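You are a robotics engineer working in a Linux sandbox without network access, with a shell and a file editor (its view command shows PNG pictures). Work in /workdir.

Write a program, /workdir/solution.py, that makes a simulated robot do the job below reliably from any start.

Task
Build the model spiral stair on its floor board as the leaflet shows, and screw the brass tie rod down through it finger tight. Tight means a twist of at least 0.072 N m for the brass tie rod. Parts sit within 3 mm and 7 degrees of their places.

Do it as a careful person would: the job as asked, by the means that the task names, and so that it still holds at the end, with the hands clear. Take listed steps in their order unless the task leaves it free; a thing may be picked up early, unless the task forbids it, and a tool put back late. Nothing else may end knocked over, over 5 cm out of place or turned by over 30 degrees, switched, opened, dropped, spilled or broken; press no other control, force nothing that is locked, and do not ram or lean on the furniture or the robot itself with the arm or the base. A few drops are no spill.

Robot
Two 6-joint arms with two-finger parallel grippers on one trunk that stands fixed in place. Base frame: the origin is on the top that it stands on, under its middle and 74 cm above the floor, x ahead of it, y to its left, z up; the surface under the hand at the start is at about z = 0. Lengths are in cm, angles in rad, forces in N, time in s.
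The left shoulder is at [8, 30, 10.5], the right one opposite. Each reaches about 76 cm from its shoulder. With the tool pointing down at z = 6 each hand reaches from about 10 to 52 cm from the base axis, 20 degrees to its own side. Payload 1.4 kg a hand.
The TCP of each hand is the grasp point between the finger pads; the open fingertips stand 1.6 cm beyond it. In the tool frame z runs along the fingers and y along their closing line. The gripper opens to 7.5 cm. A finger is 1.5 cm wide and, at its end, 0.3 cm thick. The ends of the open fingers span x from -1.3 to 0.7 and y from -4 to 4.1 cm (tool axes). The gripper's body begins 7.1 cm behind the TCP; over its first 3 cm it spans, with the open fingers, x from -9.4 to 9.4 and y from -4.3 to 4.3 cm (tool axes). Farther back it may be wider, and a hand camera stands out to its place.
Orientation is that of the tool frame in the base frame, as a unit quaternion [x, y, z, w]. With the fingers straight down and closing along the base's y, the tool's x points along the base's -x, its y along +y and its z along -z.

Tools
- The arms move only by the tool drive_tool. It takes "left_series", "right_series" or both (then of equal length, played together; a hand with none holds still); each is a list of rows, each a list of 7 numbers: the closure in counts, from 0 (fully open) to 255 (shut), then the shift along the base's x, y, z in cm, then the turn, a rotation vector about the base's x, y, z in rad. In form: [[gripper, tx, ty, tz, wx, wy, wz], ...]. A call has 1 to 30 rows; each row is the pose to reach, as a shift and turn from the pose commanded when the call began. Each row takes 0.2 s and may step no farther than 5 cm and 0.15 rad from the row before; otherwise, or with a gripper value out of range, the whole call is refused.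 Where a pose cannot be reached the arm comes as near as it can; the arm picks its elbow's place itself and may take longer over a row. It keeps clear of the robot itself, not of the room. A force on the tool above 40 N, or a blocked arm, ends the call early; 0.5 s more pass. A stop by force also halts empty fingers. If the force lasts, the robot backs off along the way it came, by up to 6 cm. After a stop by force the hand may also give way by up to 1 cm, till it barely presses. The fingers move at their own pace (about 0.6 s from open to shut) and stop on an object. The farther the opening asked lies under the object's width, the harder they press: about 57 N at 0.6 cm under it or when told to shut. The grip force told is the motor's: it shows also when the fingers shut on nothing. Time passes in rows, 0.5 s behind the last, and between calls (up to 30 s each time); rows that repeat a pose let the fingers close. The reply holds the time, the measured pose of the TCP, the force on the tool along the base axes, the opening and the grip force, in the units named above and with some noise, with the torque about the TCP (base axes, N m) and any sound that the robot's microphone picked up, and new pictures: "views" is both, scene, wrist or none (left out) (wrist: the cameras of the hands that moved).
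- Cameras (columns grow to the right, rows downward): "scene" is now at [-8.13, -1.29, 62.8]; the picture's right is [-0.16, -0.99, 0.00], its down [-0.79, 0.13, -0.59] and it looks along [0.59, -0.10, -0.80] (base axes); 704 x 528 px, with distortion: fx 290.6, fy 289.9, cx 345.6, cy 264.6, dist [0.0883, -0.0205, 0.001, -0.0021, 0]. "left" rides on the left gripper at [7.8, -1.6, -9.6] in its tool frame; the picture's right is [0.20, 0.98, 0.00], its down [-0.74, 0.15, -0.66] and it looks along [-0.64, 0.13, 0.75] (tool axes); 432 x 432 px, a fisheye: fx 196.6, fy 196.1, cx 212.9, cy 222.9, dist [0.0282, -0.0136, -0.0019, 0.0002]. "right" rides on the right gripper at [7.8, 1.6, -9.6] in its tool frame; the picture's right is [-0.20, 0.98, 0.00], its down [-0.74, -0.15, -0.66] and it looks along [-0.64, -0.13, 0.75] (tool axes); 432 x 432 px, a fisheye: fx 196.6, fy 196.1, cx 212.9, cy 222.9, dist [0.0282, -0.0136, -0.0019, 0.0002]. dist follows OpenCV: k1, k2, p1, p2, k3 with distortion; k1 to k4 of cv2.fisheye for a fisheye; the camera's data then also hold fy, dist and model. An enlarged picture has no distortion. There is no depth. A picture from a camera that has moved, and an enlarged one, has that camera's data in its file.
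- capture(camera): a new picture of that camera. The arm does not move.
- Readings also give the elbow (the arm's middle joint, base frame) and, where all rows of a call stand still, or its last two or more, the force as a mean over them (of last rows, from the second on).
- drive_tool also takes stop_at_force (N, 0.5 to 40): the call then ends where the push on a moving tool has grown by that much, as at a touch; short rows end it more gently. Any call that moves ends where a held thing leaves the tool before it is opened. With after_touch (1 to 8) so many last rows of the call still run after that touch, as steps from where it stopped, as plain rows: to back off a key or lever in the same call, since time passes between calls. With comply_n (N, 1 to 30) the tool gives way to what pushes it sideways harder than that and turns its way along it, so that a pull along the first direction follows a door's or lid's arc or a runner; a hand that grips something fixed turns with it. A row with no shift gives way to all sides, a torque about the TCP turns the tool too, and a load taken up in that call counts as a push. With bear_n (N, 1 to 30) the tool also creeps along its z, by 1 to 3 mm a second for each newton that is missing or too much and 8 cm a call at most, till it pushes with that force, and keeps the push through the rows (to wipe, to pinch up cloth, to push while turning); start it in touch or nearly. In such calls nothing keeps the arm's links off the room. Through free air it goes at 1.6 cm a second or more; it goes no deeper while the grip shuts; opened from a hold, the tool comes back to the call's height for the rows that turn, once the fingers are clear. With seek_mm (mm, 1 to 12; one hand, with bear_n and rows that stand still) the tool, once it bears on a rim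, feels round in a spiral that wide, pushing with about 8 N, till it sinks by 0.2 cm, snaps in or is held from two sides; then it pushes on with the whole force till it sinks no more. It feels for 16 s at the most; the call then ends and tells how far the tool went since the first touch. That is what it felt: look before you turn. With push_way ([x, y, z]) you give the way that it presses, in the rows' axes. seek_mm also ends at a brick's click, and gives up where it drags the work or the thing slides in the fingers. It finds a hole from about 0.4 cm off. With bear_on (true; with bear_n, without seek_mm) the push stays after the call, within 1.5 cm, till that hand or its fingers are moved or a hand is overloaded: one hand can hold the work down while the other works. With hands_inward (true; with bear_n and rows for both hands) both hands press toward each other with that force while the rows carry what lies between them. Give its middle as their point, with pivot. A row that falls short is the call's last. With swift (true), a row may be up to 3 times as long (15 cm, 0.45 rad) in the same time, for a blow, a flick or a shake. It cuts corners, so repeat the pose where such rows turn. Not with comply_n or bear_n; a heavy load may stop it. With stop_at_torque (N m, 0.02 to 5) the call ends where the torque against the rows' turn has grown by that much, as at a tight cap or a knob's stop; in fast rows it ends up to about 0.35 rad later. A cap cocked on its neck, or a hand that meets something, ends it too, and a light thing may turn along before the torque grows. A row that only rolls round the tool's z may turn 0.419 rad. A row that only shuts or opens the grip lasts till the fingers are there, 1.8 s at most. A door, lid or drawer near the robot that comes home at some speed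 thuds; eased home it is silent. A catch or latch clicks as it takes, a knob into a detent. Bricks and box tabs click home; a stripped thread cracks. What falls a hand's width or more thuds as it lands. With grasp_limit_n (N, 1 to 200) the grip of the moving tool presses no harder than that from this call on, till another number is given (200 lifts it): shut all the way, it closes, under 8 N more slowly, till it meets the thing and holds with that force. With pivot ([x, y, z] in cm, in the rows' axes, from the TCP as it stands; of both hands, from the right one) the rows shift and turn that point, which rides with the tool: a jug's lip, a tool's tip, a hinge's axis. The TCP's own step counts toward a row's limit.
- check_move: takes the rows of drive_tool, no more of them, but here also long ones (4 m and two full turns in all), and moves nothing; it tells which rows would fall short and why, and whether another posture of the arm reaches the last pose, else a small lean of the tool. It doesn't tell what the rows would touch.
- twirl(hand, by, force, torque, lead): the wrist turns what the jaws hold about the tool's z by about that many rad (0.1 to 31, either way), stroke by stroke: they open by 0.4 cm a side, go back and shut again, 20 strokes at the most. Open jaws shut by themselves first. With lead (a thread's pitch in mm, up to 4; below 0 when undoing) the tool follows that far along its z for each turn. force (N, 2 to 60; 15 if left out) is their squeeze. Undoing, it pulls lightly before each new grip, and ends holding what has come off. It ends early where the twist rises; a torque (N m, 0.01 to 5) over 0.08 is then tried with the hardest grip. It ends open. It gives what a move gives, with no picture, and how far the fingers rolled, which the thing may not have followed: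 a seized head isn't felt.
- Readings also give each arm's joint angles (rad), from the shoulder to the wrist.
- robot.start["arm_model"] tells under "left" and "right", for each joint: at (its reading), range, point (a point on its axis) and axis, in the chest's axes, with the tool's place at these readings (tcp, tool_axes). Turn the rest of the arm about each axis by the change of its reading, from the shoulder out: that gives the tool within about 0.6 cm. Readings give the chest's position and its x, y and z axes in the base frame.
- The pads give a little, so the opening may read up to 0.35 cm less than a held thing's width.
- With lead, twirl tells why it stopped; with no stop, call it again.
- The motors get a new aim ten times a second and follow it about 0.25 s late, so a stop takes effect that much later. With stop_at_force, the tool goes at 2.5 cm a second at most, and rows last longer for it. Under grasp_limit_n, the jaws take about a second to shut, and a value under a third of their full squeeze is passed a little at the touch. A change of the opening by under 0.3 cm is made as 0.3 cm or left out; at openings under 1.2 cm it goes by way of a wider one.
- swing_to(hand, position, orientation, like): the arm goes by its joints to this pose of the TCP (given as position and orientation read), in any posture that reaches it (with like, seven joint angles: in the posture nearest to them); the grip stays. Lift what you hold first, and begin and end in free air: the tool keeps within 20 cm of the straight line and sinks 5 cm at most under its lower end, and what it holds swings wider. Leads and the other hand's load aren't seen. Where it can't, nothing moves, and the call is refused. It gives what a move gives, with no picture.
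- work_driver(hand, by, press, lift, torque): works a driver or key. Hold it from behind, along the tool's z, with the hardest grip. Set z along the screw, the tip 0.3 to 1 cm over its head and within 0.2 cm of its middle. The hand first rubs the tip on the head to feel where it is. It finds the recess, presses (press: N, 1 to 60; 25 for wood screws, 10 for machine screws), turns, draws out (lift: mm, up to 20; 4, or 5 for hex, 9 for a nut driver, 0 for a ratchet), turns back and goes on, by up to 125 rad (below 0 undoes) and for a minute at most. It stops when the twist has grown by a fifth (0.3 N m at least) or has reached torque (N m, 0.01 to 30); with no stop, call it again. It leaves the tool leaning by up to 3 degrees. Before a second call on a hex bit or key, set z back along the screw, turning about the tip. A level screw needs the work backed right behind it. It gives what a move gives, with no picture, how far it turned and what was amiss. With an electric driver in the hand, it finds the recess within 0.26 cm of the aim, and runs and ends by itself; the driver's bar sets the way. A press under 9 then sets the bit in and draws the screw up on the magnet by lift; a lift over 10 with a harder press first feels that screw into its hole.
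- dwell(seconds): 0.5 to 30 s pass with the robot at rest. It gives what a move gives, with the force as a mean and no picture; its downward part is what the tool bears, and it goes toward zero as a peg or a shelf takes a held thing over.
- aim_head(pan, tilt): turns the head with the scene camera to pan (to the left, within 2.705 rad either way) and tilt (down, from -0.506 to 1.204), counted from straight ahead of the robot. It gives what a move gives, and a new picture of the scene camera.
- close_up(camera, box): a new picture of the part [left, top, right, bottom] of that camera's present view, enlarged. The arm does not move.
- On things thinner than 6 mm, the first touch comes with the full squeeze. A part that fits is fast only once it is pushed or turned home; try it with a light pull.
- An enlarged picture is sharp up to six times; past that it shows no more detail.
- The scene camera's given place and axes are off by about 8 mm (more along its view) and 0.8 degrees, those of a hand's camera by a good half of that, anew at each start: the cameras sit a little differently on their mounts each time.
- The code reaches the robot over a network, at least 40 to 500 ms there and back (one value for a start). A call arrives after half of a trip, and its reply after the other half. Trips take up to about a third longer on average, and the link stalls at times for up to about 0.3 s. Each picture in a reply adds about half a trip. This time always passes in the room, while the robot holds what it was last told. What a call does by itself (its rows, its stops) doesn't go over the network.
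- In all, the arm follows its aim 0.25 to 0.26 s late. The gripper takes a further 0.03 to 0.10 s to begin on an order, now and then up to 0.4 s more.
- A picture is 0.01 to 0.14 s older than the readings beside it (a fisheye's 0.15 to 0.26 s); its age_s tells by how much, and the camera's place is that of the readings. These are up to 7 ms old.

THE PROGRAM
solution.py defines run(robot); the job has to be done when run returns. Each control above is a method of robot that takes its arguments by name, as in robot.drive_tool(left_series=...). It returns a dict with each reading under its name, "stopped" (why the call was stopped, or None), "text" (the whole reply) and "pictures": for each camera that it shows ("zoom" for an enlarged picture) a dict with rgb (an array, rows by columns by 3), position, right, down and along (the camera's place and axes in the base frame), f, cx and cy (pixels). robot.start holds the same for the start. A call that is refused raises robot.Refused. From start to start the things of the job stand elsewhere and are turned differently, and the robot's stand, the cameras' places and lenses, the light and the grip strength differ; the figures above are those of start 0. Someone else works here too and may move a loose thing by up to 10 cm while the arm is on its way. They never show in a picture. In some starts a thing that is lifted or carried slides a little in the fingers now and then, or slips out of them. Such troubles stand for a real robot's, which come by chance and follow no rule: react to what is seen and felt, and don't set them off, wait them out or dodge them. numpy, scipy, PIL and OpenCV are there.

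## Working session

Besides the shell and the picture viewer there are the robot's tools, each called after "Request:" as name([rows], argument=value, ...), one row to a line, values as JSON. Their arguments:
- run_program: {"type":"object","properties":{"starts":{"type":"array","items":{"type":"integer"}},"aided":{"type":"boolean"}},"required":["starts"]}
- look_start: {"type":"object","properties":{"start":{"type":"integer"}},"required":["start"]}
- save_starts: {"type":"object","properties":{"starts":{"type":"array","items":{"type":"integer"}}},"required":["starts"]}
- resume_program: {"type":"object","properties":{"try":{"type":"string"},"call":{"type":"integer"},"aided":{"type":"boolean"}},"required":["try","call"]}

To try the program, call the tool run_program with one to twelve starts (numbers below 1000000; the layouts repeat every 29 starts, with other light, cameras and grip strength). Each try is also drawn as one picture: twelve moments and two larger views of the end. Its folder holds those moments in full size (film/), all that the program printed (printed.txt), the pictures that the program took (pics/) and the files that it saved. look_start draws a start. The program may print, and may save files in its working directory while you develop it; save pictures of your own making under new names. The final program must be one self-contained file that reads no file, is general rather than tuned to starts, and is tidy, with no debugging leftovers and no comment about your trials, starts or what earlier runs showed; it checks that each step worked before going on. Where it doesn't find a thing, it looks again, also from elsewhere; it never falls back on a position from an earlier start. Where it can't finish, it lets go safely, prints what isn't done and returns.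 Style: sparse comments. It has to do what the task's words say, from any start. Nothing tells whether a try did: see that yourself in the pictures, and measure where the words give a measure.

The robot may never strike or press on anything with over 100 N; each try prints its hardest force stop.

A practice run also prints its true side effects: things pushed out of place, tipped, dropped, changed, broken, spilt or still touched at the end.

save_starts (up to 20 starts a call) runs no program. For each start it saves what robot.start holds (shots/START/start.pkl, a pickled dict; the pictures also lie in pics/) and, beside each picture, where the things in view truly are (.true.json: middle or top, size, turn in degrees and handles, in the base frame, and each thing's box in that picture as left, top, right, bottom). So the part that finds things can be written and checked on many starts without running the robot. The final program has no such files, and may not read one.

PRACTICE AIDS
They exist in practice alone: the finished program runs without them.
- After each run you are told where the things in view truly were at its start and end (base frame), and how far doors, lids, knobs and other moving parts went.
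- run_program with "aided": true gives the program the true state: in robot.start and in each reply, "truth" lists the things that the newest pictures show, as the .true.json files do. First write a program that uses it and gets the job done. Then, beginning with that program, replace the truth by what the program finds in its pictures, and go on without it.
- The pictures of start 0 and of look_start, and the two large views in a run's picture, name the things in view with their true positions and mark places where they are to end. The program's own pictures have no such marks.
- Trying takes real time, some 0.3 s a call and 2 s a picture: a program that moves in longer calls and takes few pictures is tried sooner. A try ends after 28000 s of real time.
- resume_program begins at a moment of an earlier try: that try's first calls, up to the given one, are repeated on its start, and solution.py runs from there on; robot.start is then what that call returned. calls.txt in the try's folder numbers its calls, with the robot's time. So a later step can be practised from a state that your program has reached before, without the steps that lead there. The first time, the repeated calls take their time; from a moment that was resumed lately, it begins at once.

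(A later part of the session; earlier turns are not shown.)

```bash
cd /workdir; cat src/b_vis.py
```

```text
# ---------------------------------------------------------------- solids

TABLE, BLACK, WOOD, EDGE, STEEL, SHINY, FLOOR, PLINTH, WALL, RED, BRASS, HAND, BLOCK, BORE, SLATE = range(15)
COLOURS = np.array([[170, 170, 170], [38, 36, 36], [160, 105, 45], [130, 78, 28], [135, 135, 138], [0, 0, 0],
                    [170, 105, 42], [70, 38, 15], [110, 105, 105], [135, 45, 50], [135, 100, 25], [42, 42, 42],
                    [165, 135, 85], [15, 15, 15], [60, 60, 64]], float)


class Solid:
    """A convex solid; paint gives a face's material from its normal."""

    def __init__(self, points, paint, outline=True):
        self.points = np.array(points, float)
        self.outline = outline
        hull = ConvexHull(self.points)
        planes, face = [], []
        for e in hull.equations:
            same = [i for i, p in enumerate(planes) if np.abs(p - e).max() < 1e-6]
            if not same:
                planes.append(e)
            face.append(same[0] if same else len(planes) - 1)
        planes = np.array(planes)
        self.normals, self.offsets = planes[:, :3], -planes[:, 3]
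        self.material = np.array([paint(n) if callable(paint) else paint for n in self.normals])
        edges = []
        for s, (tri, near) in enumerate(zip(hull.simplices, hull.neighbors)):
            for k in range(3):
                if face[s] < face[near[k]]:
                    edges.append([tri[k - 1], tri[k - 2], face[s], face[near[k]]])
        self.edges = np.array(edges)
        self.sharp = (self.normals[self.edges[:, 2]] * self.normals[self.edges[:, 3]]).sum(1) < 0.82
        self.centre = (self.points.min(0) + self.points.max(0)) / 2
        self.radius = np.linalg.norm(self.points - self.centre, axis=1).max()


def ring(r, z, n=40, turn=0.0):
    a = turn + np.arange(n) * 2 * np.pi / n
    r = r / math.sqrt(math.cos(np.pi / n)) if n > 4 else r * math.sqrt(2)
    return np.c_[r * np.cos(a), r * np.sin(a), np.full(n, z)]


def turned(profile, n=40, turn=0.0):
    return np.vstack([ring(r, z, n, turn) for r, z in profile])


def block(x, y, z):
    return np.array([[a, b, c] for a in x for b in y for c in z], float)


def tube(a, b, r, n=12):
    d = np.array(b, float) - a
    w = d / np.linalg.norm(d)
    u = np.cross(w, [0.31, 0.95, 0.02] if abs(w[2]) > 0.8 else [0, 0, 1.0])
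    u /= np.linalg.norm(u)
    return turned([(r, 0), (r, np.linalg.norm(d))], n) @ np.array([u, np.cross(w, u), w]) + a


def polar(r, angle, z):
    return np.array([r * math.cos(angle), r * math.sin(angle), z])


def cast(bodies, eye, rays):
    """First hit of unit rays: distance, material, and an id of the face."""
    n = len(rays)
    depth, material, ident = np.full(n, np.inf), np.zeros(n, int), np.full(n, -1)
    for b, (solids, T) in enumerate(bodies):
        o, v = T[:3, :3].T @ (eye - T[:3, 3]), rays @ T[:3, :3]
        c = np.array([s.centre for s in solids]) - o
        near = (c * c).sum(1) - (v @ c.T) ** 2 < np.array([s.radius for s in solids]) ** 2
        for k in np.flatnonzero(near.any(0)):
            s, i = solids[k], np.flatnonzero(near[:, k])
            slope = v[i] @ s.normals.T
            slope[np.abs(slope) < 1e-12] = 1e-12
            t = (s.offsets - s.normals @ o) / slope
            enter = np.where(slope < 0, t, -np.inf)
            face, first = enter.argmax(1), enter.max(1)
            hit = (first < np.where(slope > 0, t, np.inf).min(1)) & (first > 0) & (first < depth[i])
            i, face = i[hit], face[hit]
            depth[i], material[i], ident[i] = first[hit], s.material[face], (b * 1000 + k) * 1000 + face
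    return depth, material, ident


# ---------------------------------------------------------------- pictures

def table_colour(rgb):
    """The commonest bright and greyish colour of a picture."""
    c = np.asarray(rgb, float)[::3, ::3, :3].reshape(-1, 3)
    c = c[(np.ptp(c, axis=1) < 0.25 * c.max(1)) & (c.max(1) > 70)]
    return np.median(c[c.sum(1) >= np.percentile(c.sum(1), 40)], axis=0)


class View:
    """A picture, balanced to the table's colour, with its camera."""

    def __init__(self, picture, white):
        p = picture
        self.rgb = (np.asarray(p['rgb'])[:, :, :3] * (COLOURS[TABLE] / white)).astype(np.float32)
        self.h, self.w = self.rgb.shape[:2]
        self.T = pose(ortho(np.array([p['right'], p['down'], p['along']], float).T), p['position'])
        self.f, self.c = np.array([p['f'], p.get('fy') or p['f']]), np.array([p['cx'], p['cy']])
        self.fisheye = p.get('model') == 'fisheye'
        self.k = np.array(p['dist'], float) if p.get('dist') is not None else np.zeros(5)

    @property
    def eye(self):
        return self.T[:3, 3]

    def moved(self, T):
        view = copy.copy(self)
        view.T = T @ self.T
        return view

    def project(self, X):
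        c = (np.asarray(X, float) - self.eye) @ self.T[:3, :3]
        k = self.k
        if self.fisheye:
            r = np.hypot(c[..., 0], c[..., 1]) + 1e-9
            a = np.arctan2(r, c[..., 2])
            s = np.minimum(a * a, 2.5)
            m = c[..., :2] * (a * (1 + s * (k[0] + s * (k[1] + s * (k[2] + s * k[3])))) / r)[..., None]
        else:
            m = c[..., :2] / np.maximum(c[..., 2:], 1e-3)
            x, y = m[..., 0], m[..., 1]
            s = np.minimum(x * x + y * y, 3.0)
            m = m * (1 + s * (k[0] + s * (k[1] + s * k[4])))[..., None] + np.stack(
                [2 * k[2] * x * y + k[3] * (s + 2 * x * x), k[2] * (s + 2 * y * y) + 2 * k[3] * x * y], -1)
        return m * self.f + self.c

    def rays(self, uv):
        m = ((np.asarray(uv, float) - self.c) / self.f).reshape(-1, 1, 2)
        if self.fisheye:
            m = cv2.fisheye.undistortPoints(m, np.eye(3), self.k)
        elif self.k.any():
            m = cv2.undistortPoints(m, np.eye(3), self.k)
        return unit(np.c_[m.reshape(-1, 2), np.ones(len(m))]) @ self.T[:3, :3].T

    def inside(self, uv, margin=2.0):
        ok = (uv >= margin).all(-1) & (uv[..., 0] < self.w - 1 - margin) & (uv[..., 1] < self.h - 1 - margin)
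        if self.fisheye:
            ok &= np.linalg.norm(uv - self.c, axis=-1) < 0.505 * self.w - margin
        return ok

    def sample(self, uv, image=None):
        uv = np.asarray(uv, np.float32)
        flat = uv.reshape(-1, 2)
        pad = np.zeros((-len(flat) % 512, 2), np.float32)
        image = self.rgb if image is None else image
        out = cv2.remap(image, np.vstack([flat, pad]).reshape(-1, 512, 2), None, cv2.INTER_LINEAR,
                        borderMode=cv2.BORDER_REPLICATE)
        return out.reshape(-1, *image.shape[2:])[:len(flat)].reshape(*uv.shape[:-1], *image.shape[2:])


# ---------------------------------------------------------------- fitting a model's edges to pictures

def contour(solids, T, view, others, spacing):
    """Points on the model's edges that should show, with the colour step expected across each."""
    eye = T[:3, :3].T @ (view.eye - T[:3, 3])
    ends, info = [], []
    for k, s in enumerate(solids):
        if s.outline:
            front = s.normals @ eye > s.offsets
            a, b = front[s.edges[:, 2]], front[s.edges[:, 3]]
            e = np.flatnonzero((a != b) | (a & b & s.sharp))
            ends.append(s.points[s.edges[e, :2]])
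            info.append(np.c_[np.full(len(e), k), s.edges[e], (a & b)[e]])
    ends, info = np.vstack(ends), np.vstack(info)
    world = ends @ T[:3, :3].T + T[:3, 3]
    span = np.linalg.norm(unit(world[:, 0] - view.eye) - unit(world[:, 1] - view.eye), axis=1) * view.f[0]
    count = np.diff(np.floor(np.r_[0, np.cumsum(span)] / spacing)).astype(int)
    e = np.repeat(np.arange(len(ends)), count)
    share = ((np.arange(len(e)) - np.repeat(np.cumsum(count) - count, count) + 0.5) / count[e])[:, None]
    X = world[e, 0] * (1 - share) + world[e, 1] * share
    keep = view.inside(view.project(X))
    e, share, X = e[keep], share[keep], X[keep]
    if len(e) == 0:
        return None
    along = unit(world[e, 1] - world[e, 0])
    ray, far = unit(X - view.eye), np.linalg.norm(X - view.eye, axis=1)
    side = unit(np.cross(along, ray) + 1e-12)
    uv = view.project(X)
    tangent = unit(view.project(X + 0.01 * along) - uv + 1e-12)
    normal = np.c_[-tangent[:, 1], tangent[:, 0]]
    gain = ((view.project(X + 0.01 * side) - uv) * normal).sum(1) * 100
    normal *= np.where(gain < 0, -1, 1)[:, None]
    crease = info[e, 5] == 1
    off = side * np.where(crease, 2.5 / (np.abs(gain) + 1e-6), np.minimum(1.5 / (np.abs(gain) + 1e-6), 0.12))[:, None]
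    depth, material, ident = (a.reshape(3, -1) for a in cast(
        [(solids, T)] + list(others), view.eye, np.vstack([ray, unit(X - off - view.eye), unit(X + off - view.eye)])))
    faces = np.sort(info[e, :1] * 1000 + info[e, 3:5], axis=1)
    step = COLOURS[material[2]] - COLOURS[material[1]]
    step[(material[1:] == SHINY).any(0)] = np.nan
    own = (ident[1:] >= 0) & (ident[1:] < 1000000)
    keep = (depth[0] > far - 0.04) & ~(np.linalg.norm(step, axis=1) < 48) & own.any(0)
    keep &= (own | (depth[1:] > far - 0.15)).all(0)
    keep &= ~crease | (np.sort(ident[1:].T, axis=1) == faces).all(1)
    if not keep.any():
        return None
    return dict(local=((X - T[:3, 3]) @ T[:3, :3])[keep], normal=normal[keep], step=step[keep],
                solid=info[e, 0][keep], ends=info[e, 1:3][keep], share=share[keep], material=material[1:, keep].T)


def find_edges(view, uv, normal, step, reach):
    """Offsets along the normals to the best matching colour steps, and their strengths."""
    stride = max(1.0, reach / 14)
    n = int(np.ceil(reach / stride)) + 2
    s = np.arange(-n, n + 1) * stride
    tangent = np.c_[normal[:, 1], -normal[:, 0]]
    line = uv[:, None] + s[:, None] * normal[:, None]
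    image = view.rgb if stride < 1.5 else cv2.GaussianBlur(view.rgb, (0, 0), 0.45 * stride)
    profile = sum(view.sample(line + t * stride * tangent[:, None], image) for t in (-1.2, 0, 1.2)) / 3
    grad = profile[:, 2:] - profile[:, :-2]
    size = np.linalg.norm(grad, axis=2) + 1e-6
    score = np.where(np.isnan(step[:, :1]), 0.6 * size, (grad * unit(step)[:, None]).sum(2))
    score = np.where(view.inside(line[:, 1:-1], 1), np.maximum(score, 0) ** 2 / size, 0)
    mid = score[:, 1:-1]
    peak = (mid >= score[:, :-2]) & (mid > score[:, 2:])
    i = (np.minimum(mid, 60) ** 0.7 * mid ** 0.3 * peak * np.exp(-0.7 * (s[2:-2] / reach) ** 2)).argmax(1) + 1
    rows = np.arange(len(uv))
    a, b, c = score[rows, i - 1], score[rows, i], score[rows, i + 1]
    offset = s[i + 1] + stride * np.clip(0.5 * (a - c) / np.minimum(a - 2 * b + c, -1e-6), -0.5, 0.5)
    return offset, np.where(peak[rows, i - 1], b, 0)


def fit(solids, T, views, others=(), reach=0.4, prior=None, sigma=(1, 1, 1, 0.15, 0.15, 0.15)):
    """Pose of a model in the views, searched from reach cm down; also the share and number of agreeing edge points."""
    prior = T if prior is None else prior
    stiff = np.diag(1 / np.square(sigma))
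    middle = apply(T, np.mean([s.centre for s in solids], axis=0))
    density = [view.f[0] / max(np.linalg.norm(middle - view.eye), 8.0) for view in views]
    finest = 2.2 / max(density)
    for span in np.geomspace(max(reach, finest), finest, 2 + max(0, int(math.log(reach / finest) / 0.6))):
        found = []
        for view, per_cm in zip(views, density):
            c = contour(solids, T, view, others, np.clip(per_cm / 10, 2, 5))
            if c:
                pixels = np.clip(span * per_cm, 2.2, 36)
                uv = view.project(apply(T, c['local']))
                offset, strength = find_edges(view, uv, c['normal'], c['step'], pixels)
                sure = ~np.isnan(c['step'][:, 0])
                weight = np.clip((strength - 5) / 20, 0, 1) * np.where(sure, 1, 0.5 * (span < 0.1))
                lit = view.sample(uv + np.array([-3, 3])[:, None, None] * c['normal']).sum(2).max(0) > 200
                found.append((view, c['local'], c['normal'], uv + offset[:, None] * c['normal'], weight, sure, lit,
                              np.geomspace(pixels * 0.7, max(0.6, pixels * 0.15), 5), max(1.2, 0.025 * per_cm)))
        if sum(f[5].sum() for f in found) < 8:
            return T, 0.0, 0
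        for k in range(5):
            H, g = stiff.copy(), stiff @ between(T, prior)
            agree = against = 0
            for view, local, normal, target, weight, sure, lit, scales, close in found:
                lever = local @ T[:3, :3].T
                uv = view.project(lever + T[:3, 3] + np.vstack([np.zeros(3), np.eye(3) * 1e-3])[:, None])
                G = ((uv[1:] - uv[0]) * normal).sum(2).T * 1e3
                J = np.c_[G, np.cross(lever, G)]
                r = ((target - uv[0]) * normal).sum(1)
                w = weight / (1 + (r / scales[k]) ** 2) ** 2 / (4 * scales[k] ** 2)
                H += (J.T * w) @ J
                g += J.T @ (w * r)
                met = (np.abs(r) < close) & (weight > 0.1)
                agree += int((sure & met).sum())
                against += (sure & ~met) @ np.where(lit, 1, 0.3)
            T = nudge(T, np.linalg.solve(H, g))
    return T, agree / (agree + against), agree
```

```bash
cd /workdir && wc src/*.py | tail -40 && cat src/c_search.py
```

```text
   111    371   2587 src/a_geom.py
   262   1790  13111 src/b_vis.py
   119    710   5290 src/c_models.py
   171   1470  10617 src/c_search.py
   353   2126  18157 src/d_arm.py
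   216   1594  12172 src/e_plan.py
   423   2878  23077 src/f_1world.py
   152    860   8073 src/f_2moves.py
   332   2092  17683 src/f_3stack.py
   302   2041  16683 src/f_4rod.py
   122    738   6054 src/f_5screw.py
    96    311   3387 src/f_6job.py
    71    381   3745 src/x_exp10.py
    68    363   3827 src/x_exp11.py
    34    219   2071 src/x_exp12.py
    26     61   1448 src/x_exp13.py
    25     77   1263 src/x_exp14.py
    30    163   1474 src/x_exp15.py
    20     94   1139 src/x_exp16.py
    20     58    799 src/x_exp17.py
    13    114    819 src/x_exp18.py
    12     33    391 src/x_exp19.py
    11     35    386 src/x_exp20.py
    80    621   4912 src/x_exp4.py
    21     89    947 src/x_exp5.py
    15     43    449 src/x_exp6.py
    40    266   2273 src/x_exp7.py
    25    114   1113 src/x_exp8.py
    27    118   1084 src/x_exp9.py
     5     11    121 src/x_full.py
    91    631   5614 src/z_dbg.py
  3293  20472 170766 total
# ---------------------------------------------------------------- finding things on the table

def evidence(view, hiding=()):
    """Maps from -1 to 1 of what each pixel looks like; 0 where something known is in the way."""
    r, g, b = np.moveaxis(cv2.GaussianBlur(view.rgb, (0, 0), 0.6), 2, 0)
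    total = r + g + b
    orange = 2 * np.minimum(1.3 * (r - g), g - b) / (total + 40)
    wood = np.clip((orange - 0.13) / 0.08, -1, 1)
    dark = np.minimum(np.clip((250 - total) / 70, -1, 1), -wood)
    red = np.clip(((r - g - 2 * np.abs(g - b)) / (total + 40) - 0.08) / 0.06, -1, 1)
    yellow = np.minimum(np.clip(((g - b - 1.25 * (r - g)) / (total + 40) - 0.005) / 0.02, -1, 1),
                        np.clip(((r - b) / (total + 40) - 0.09) / 0.04, -1, 1))
    uv = np.stack(np.meshgrid(np.arange(view.w), np.arange(view.h)), -1)
    coarse = uv[1::3, 1::3]
    material = cast(hiding, view.eye, view.rays(coarse.reshape(-1, 2)))[1].reshape(coarse.shape[:2])
    table, ground = (view.inside(uv, 1) & (cv2.resize(np.float32(np.isin(material, free)), (view.w, view.h)) > 0.9)
                     for free in ([TABLE], [TABLE, FLOOR, RED]))
    thin = np.clip(cv2.morphologyEx(total, cv2.MORPH_BLACKHAT, np.ones((7, 7))) / (total + 60) * 3 - 0.6, -0.5, 1)
    maps = {'wood': wood, 'dark': dark, 'red': red, 'yellow': yellow, 'rail': cv2.dilate(wood, np.ones((5, 5)))}
    return {'steel': dark * ground, 'post': cv2.dilate(thin, np.ones((5, 5))) * ground, **{name: m * table for name, m in maps.items()}}


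def part_pattern(a0, a1, rail):
    """Groups of a part's points, each with its map and weight."""
    fan = np.linspace(a0 + 0.13, a1 - 0.13, 2 if a1 < 0.5 else 5)
    beside = [polar(r, a + side * 0.6 / r, 0.2) for r in (2.5, 3.7, 5) for a, side in ((a0, -1), (a1, 1))]
    return [('wood', 0.3, [polar(r, a, 0.3) for r in (2.6, 3.8, 5.0) for a in fan]),
            ('dark', 0.3, list(ring(0.7, 0.9, 6))),
            ('wood', -0.2, beside + [polar(6.4, a, 0.2) for a in fan]),
            ('dark', -0.15, list(ring(1.9, 0.6, 8))),
            ('rail', 0.05, [polar(6, a, z) for a, z in rail])]


def board_pattern():
    across = np.linspace(-8, 8, 6)
    return [('wood', 0.3, [[x, y, FLOOR_Z] for x in (-8.2, -4, 4, 7) for y in (-7, -3.5, 0, 8.2)]),
            ('dark', 0.15, list(ring(0.6, 2.7, 6))),
            ('red', 0.15, [polar(r, math.radians(115), FLOOR_Z) for r in (4.2, 5.1, 6)]),
            ('wood', -0.2, [[-10.2, t, 0.5] for t in across] + [[t, 10.2, 0.5] for t in across]),
            ('wood', -0.2, [[8.5, t, 5] for t in across] + [[t, -8.5, 5] for t in np.linspace(-1, 7, 6)])]


def rack_pattern():
    return [('yellow', 0.2, list(ring(0.3, 16.3, 5))),
            ('rail', 0.15, [[0, 0, z] for z in np.arange(7, 15.5, 1.2)]),
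            ('yellow', 0.3, list(ring(1.4, STAND_Z - 0.3, 4, np.pi / 4)) + list(ring(2.3, 0.5, 4, np.pi / 4))),
            ('yellow', -0.35, list(ring(1.7, 16.3, 8)) + list(ring(1.3, 12, 6)) + list(ring(4.2, 0, 8)))]


def rod_pattern():
    """The rod as it shows when it lies on its x side."""
    shaft = np.arange(1, 15, 1.2)
    return [('yellow', 0.3, [[0, y, ROD_SHAFT + z] for y in (-0.3, 0.3) for z in (0.3, 0.9)]),
            ('rail', 0.35, [[0, 0, z] for z in shaft]),
            ('rail', -0.2, [[0, y, z] for y in (-1.3, 1.3) for z in shaft[::2]]),
            ('yellow', -0.15, [[0, y, ROD_SHAFT + z] for y, z in ((-2, 0.6), (2, 0.6), (-1.5, 2.5), (1.5, 2.5), (0, 3.5))])]


def on_leaflet(spots):
    return [[0.447 * up, left, 0.894 * up] for left, up in spots]


def leaflet_pattern():
    """The three strongly coloured drawings on the stair's leaflet, and the paper round them."""
    return [('wood', 0.35, on_leaflet([(-14.3 + u, 4.6 + v) for u in (-2.6, 0, 2.6) for v in (-2.6, 2.6)])),
            ('wood', 0.2, on_leaflet([(16.3 + u, 20.7 + v) for u, v in ((-1.5, -0.5), (0, -0.7), (2, 0), (1, 2))])),
            ('wood', 0.1, on_leaflet([(-2.5, 2.3), (-0.5, 2.4), (-3.5, 3.5)])),
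            ('wood', -0.35, on_leaflet([(-19, 4.6), (-9.6, 4.6), (-14.3, 0), (-14.3, 9.2), (16.3, 25.5), (16.3, 17.8),
                                        (20.7, 21), (3, 3), (-6.5, 3)]))]


def seen_pattern(solids, eye):
    """The pattern of the board with all that stands on it, as it shows from this place in its frame."""
    rng = np.random.default_rng(0)
    aims = np.vstack([rng.uniform([-12, -12, 0], [12, 12, 0], (500, 3)), rng.uniform([-6, -6, 2], [6, 6, TOP], (300, 3))])
    rays = unit(aims - eye)
    depth, material, _ = cast([(solids, np.eye(4))], eye, rays)
    points = np.where(np.isinf(depth)[:, None], aims, eye + rays * np.minimum(depth, 1e3)[:, None])
    groups = [('wood', 0.4, np.isin(material, (FLOOR, WOOD))), ('dark', 0.1, material == BLACK), ('red', 0.05, material == RED),
              ('wood', -0.15, material == WALL), ('wood', -0.3, np.isinf(depth) & (aims[:, 2] == 0))]
    return [(name, weight, points[chosen][:int(200 * abs(weight))]) for name, weight, chosen in groups if chosen.any()]


class Kind:
    def __init__(self, name, solids, pattern, cell=0.9, fan=None, post=None):
        self.name, self.solids, self.pattern, self.fan, self.post = name, solids, pattern, fan, post
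        self.balls = dots(solids, cell)
        self.skin = fan and dots(solids, 0.4)[:, :3]


TREAD = Kind('tread', tread_model(), part_pattern(-STEP_TURN / 2, STEP_TURN / 2, [(-0.15, 5.36), (0, 5.79), (0.15, 6.21)]),
             fan=(-STEP_TURN / 2, STEP_TURN / 2), post=(0, 5.79))
LANDING = Kind('landing', landing_model(), part_pattern(-STEP_TURN / 2, 2 * STEP_TURN, [(0, 5.79), (0.45, 6.55), (0.9, 6.55)]),
               fan=(-STEP_TURN / 2, 2 * STEP_TURN), post=(0.436, 6.55))
BOARD = Kind('floor board', board_model(), board_pattern(), 1.0)
ROD = Kind('tie rod', rod_model(), rod_pattern())
STAND = Kind('rod stand', stand_model(), None)
RACK = Kind('rod in its stand', STAND.solids + placed(ROD.solids, pose(None, ROD_FOOT * UP)), rack_pattern(), 1.6)
LEAFLET = Kind('leaflet', [Solid(np.add(block([0, 0.3], [-21, 21], [0])[:, None], on_leaflet([(0, 0), (0, 29.7)])).reshape(-1, 3), TABLE)],
               leaflet_pattern(), 2.0)


def search(pattern, view, maps, low, high, rest=np.eye(4), cell=0.3, turns=60, most=12):
    """Best poses, with their scores, of a thing that rests on the table between two corners."""
    groups = [(name, weight / len(points), apply(rest, points)) for name, weight, points in pattern]
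    pad = int(max(np.linalg.norm(points[:, :2], axis=1).max() for _, _, points in groups) / cell) + 2
    nx, ny = (np.subtract(high, low) / cell).astype(int) + 1
    x, y = np.meshgrid(low[0] + np.arange(-pad, nx + pad) * cell, low[1] + np.arange(-pad, ny + pad) * cell, indexing='ij')
    layers = {}
    best, best_turn = np.full((nx, ny), -9, np.float32), np.zeros((nx, ny))
    for turn in np.arange(turns) * 2 * np.pi / turns:
        score = np.zeros((nx, ny), np.float32)
        for name, weight, points in groups:
            for i, j, k in np.round(points @ rz(turn).T / cell).astype(int):
                if (name, weight, k) not in layers:
                    uv = view.project(np.stack([x, y, np.full(x.shape, k * cell)], -1))
                    layers[name, weight, k] = np.float32(weight) * view.sample(uv, maps[name])
                score += layers[name, weight, k][pad + i:pad + i + nx, pad + j:pad + j + ny]
        best_turn[score > best] = turn
        best = np.maximum(best, score)
    found = []
    for _ in range(most):
        i, j = np.unravel_index(best.argmax(), best.shape)
        top = np.where(np.hypot(x - x[pad + i, 0], y - y[0, pad + j])[pad:-pad, pad:-pad] < 2, best, -9)
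        ii, jj = np.nonzero((top > best[i, j] - 0.02) & (np.abs(wrap(best_turn - best_turn[i, j])) < 0.3))
        turn = np.angle(np.exp(1j * best_turn[ii, jj]).sum())
        found.append((float(best[i, j]), pose(rz(turn), [low[0] + ii.mean() * cell, low[1] + jj.mean() * cell, 0]) @ rest))
        best[top > -9] = -9
    return found


def likeness(kind, R, hubs, view, maps):
    """How much of the picture a part would account for with each of these turns and places of its hub's middle."""
    def mean(name, points):
        return view.sample(view.project(hubs[:, None] + (points - HUB_MIDDLE) @ R.transpose(0, 2, 1)), maps[name]).mean(1)

    plate, rail = np.array(kind.pattern[0][2]), np.array(kind.pattern[-1][2])
    facing = (unit(view.eye - hubs) * R[:, :, 2]).sum(1)
    area = 1.5 + np.abs(facing) * 12 * np.ptp(kind.fan)
    return (area * np.where(facing > 0, mean('wood', plate), mean('steel', plate)) + 2 * mean('rail', rail)
            + 4 * mean('steel', HUB_MIDDLE + 0.65 * np.vstack([np.eye(3), -np.eye(3)]))
            + 3 * mean('post', np.linspace(polar(6, kind.post[0], 0.8), polar(6, kind.post[0], 5), 6)))


def search_fallen(kind, view, maps, spot, most=8):
    """Likely poses of a part that lies anyhow with its hub or the underside of its plate at this spot."""
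    rng, n, kept, tries = np.random.default_rng(0), 6000, 60, 40
    R = Rotation.from_quat(rng.normal(size=(n, 4))).as_matrix()
    hubs = spot - R @ polar(3.5, np.mean(kind.fan), -0.7) * (rng.random((n, 1)) < 0.3)
    best = np.argsort(-likeness(kind, R, hubs, view, maps))[:kept]
    for spread in (0.3, 0.25, 0.18, 0.12, 0.08, 0.05):
        size = spread * (np.arange(kept * tries) % tries > 0)[:, None]
        R = Rotation.from_rotvec(rng.normal(size=(kept * tries, 3)) * size).as_matrix() @ np.repeat(R[best], tries, 0)
        hubs = np.repeat(hubs[best], tries, 0) + rng.normal(size=(kept * tries, 2)) * 1.5 * size @ view.T[:3, :2].T
        score = likeness(kind, R, hubs, view, maps)
        best = score.reshape(kept, tries).argmax(1) + np.arange(kept) * tries
    found = []
    for i in best[np.argsort(-score[best])]:
        if all(np.linalg.norm(T[:3, :3] - R[i]) > 0.35 for T in found):
            found.append(pose(R[i], hubs[i] - R[i] @ HUB_MIDDLE))
    return found[:most]


def dark_spots(view, maps, low, high, most=4):
    """Places between two corners of the table where something dark and about as large as a hub may lie."""
    x, y = np.meshgrid(np.arange(low[0] - 4, high[0] + 4, 0.25), np.arange(low[1] - 4, high[1] + 4, 0.25))
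    places = np.stack([x, y, np.full(x.shape, 1.5)], -1)
    dark = np.maximum(view.sample(view.project(places), maps['steel']), 0)
    blob = cv2.GaussianBlur(dark, (0, 0), 2) - 1.2 * cv2.GaussianBlur(dark, (0, 0), 10)
    peaks = (blob == cv2.dilate(blob, np.ones((13, 13)))) & (blob > 0.3) & ((places[..., :2] > low) & (places[..., :2] < high)).all(-1)
    return places[peaks][np.argsort(-blob[peaks])[:most]]
```

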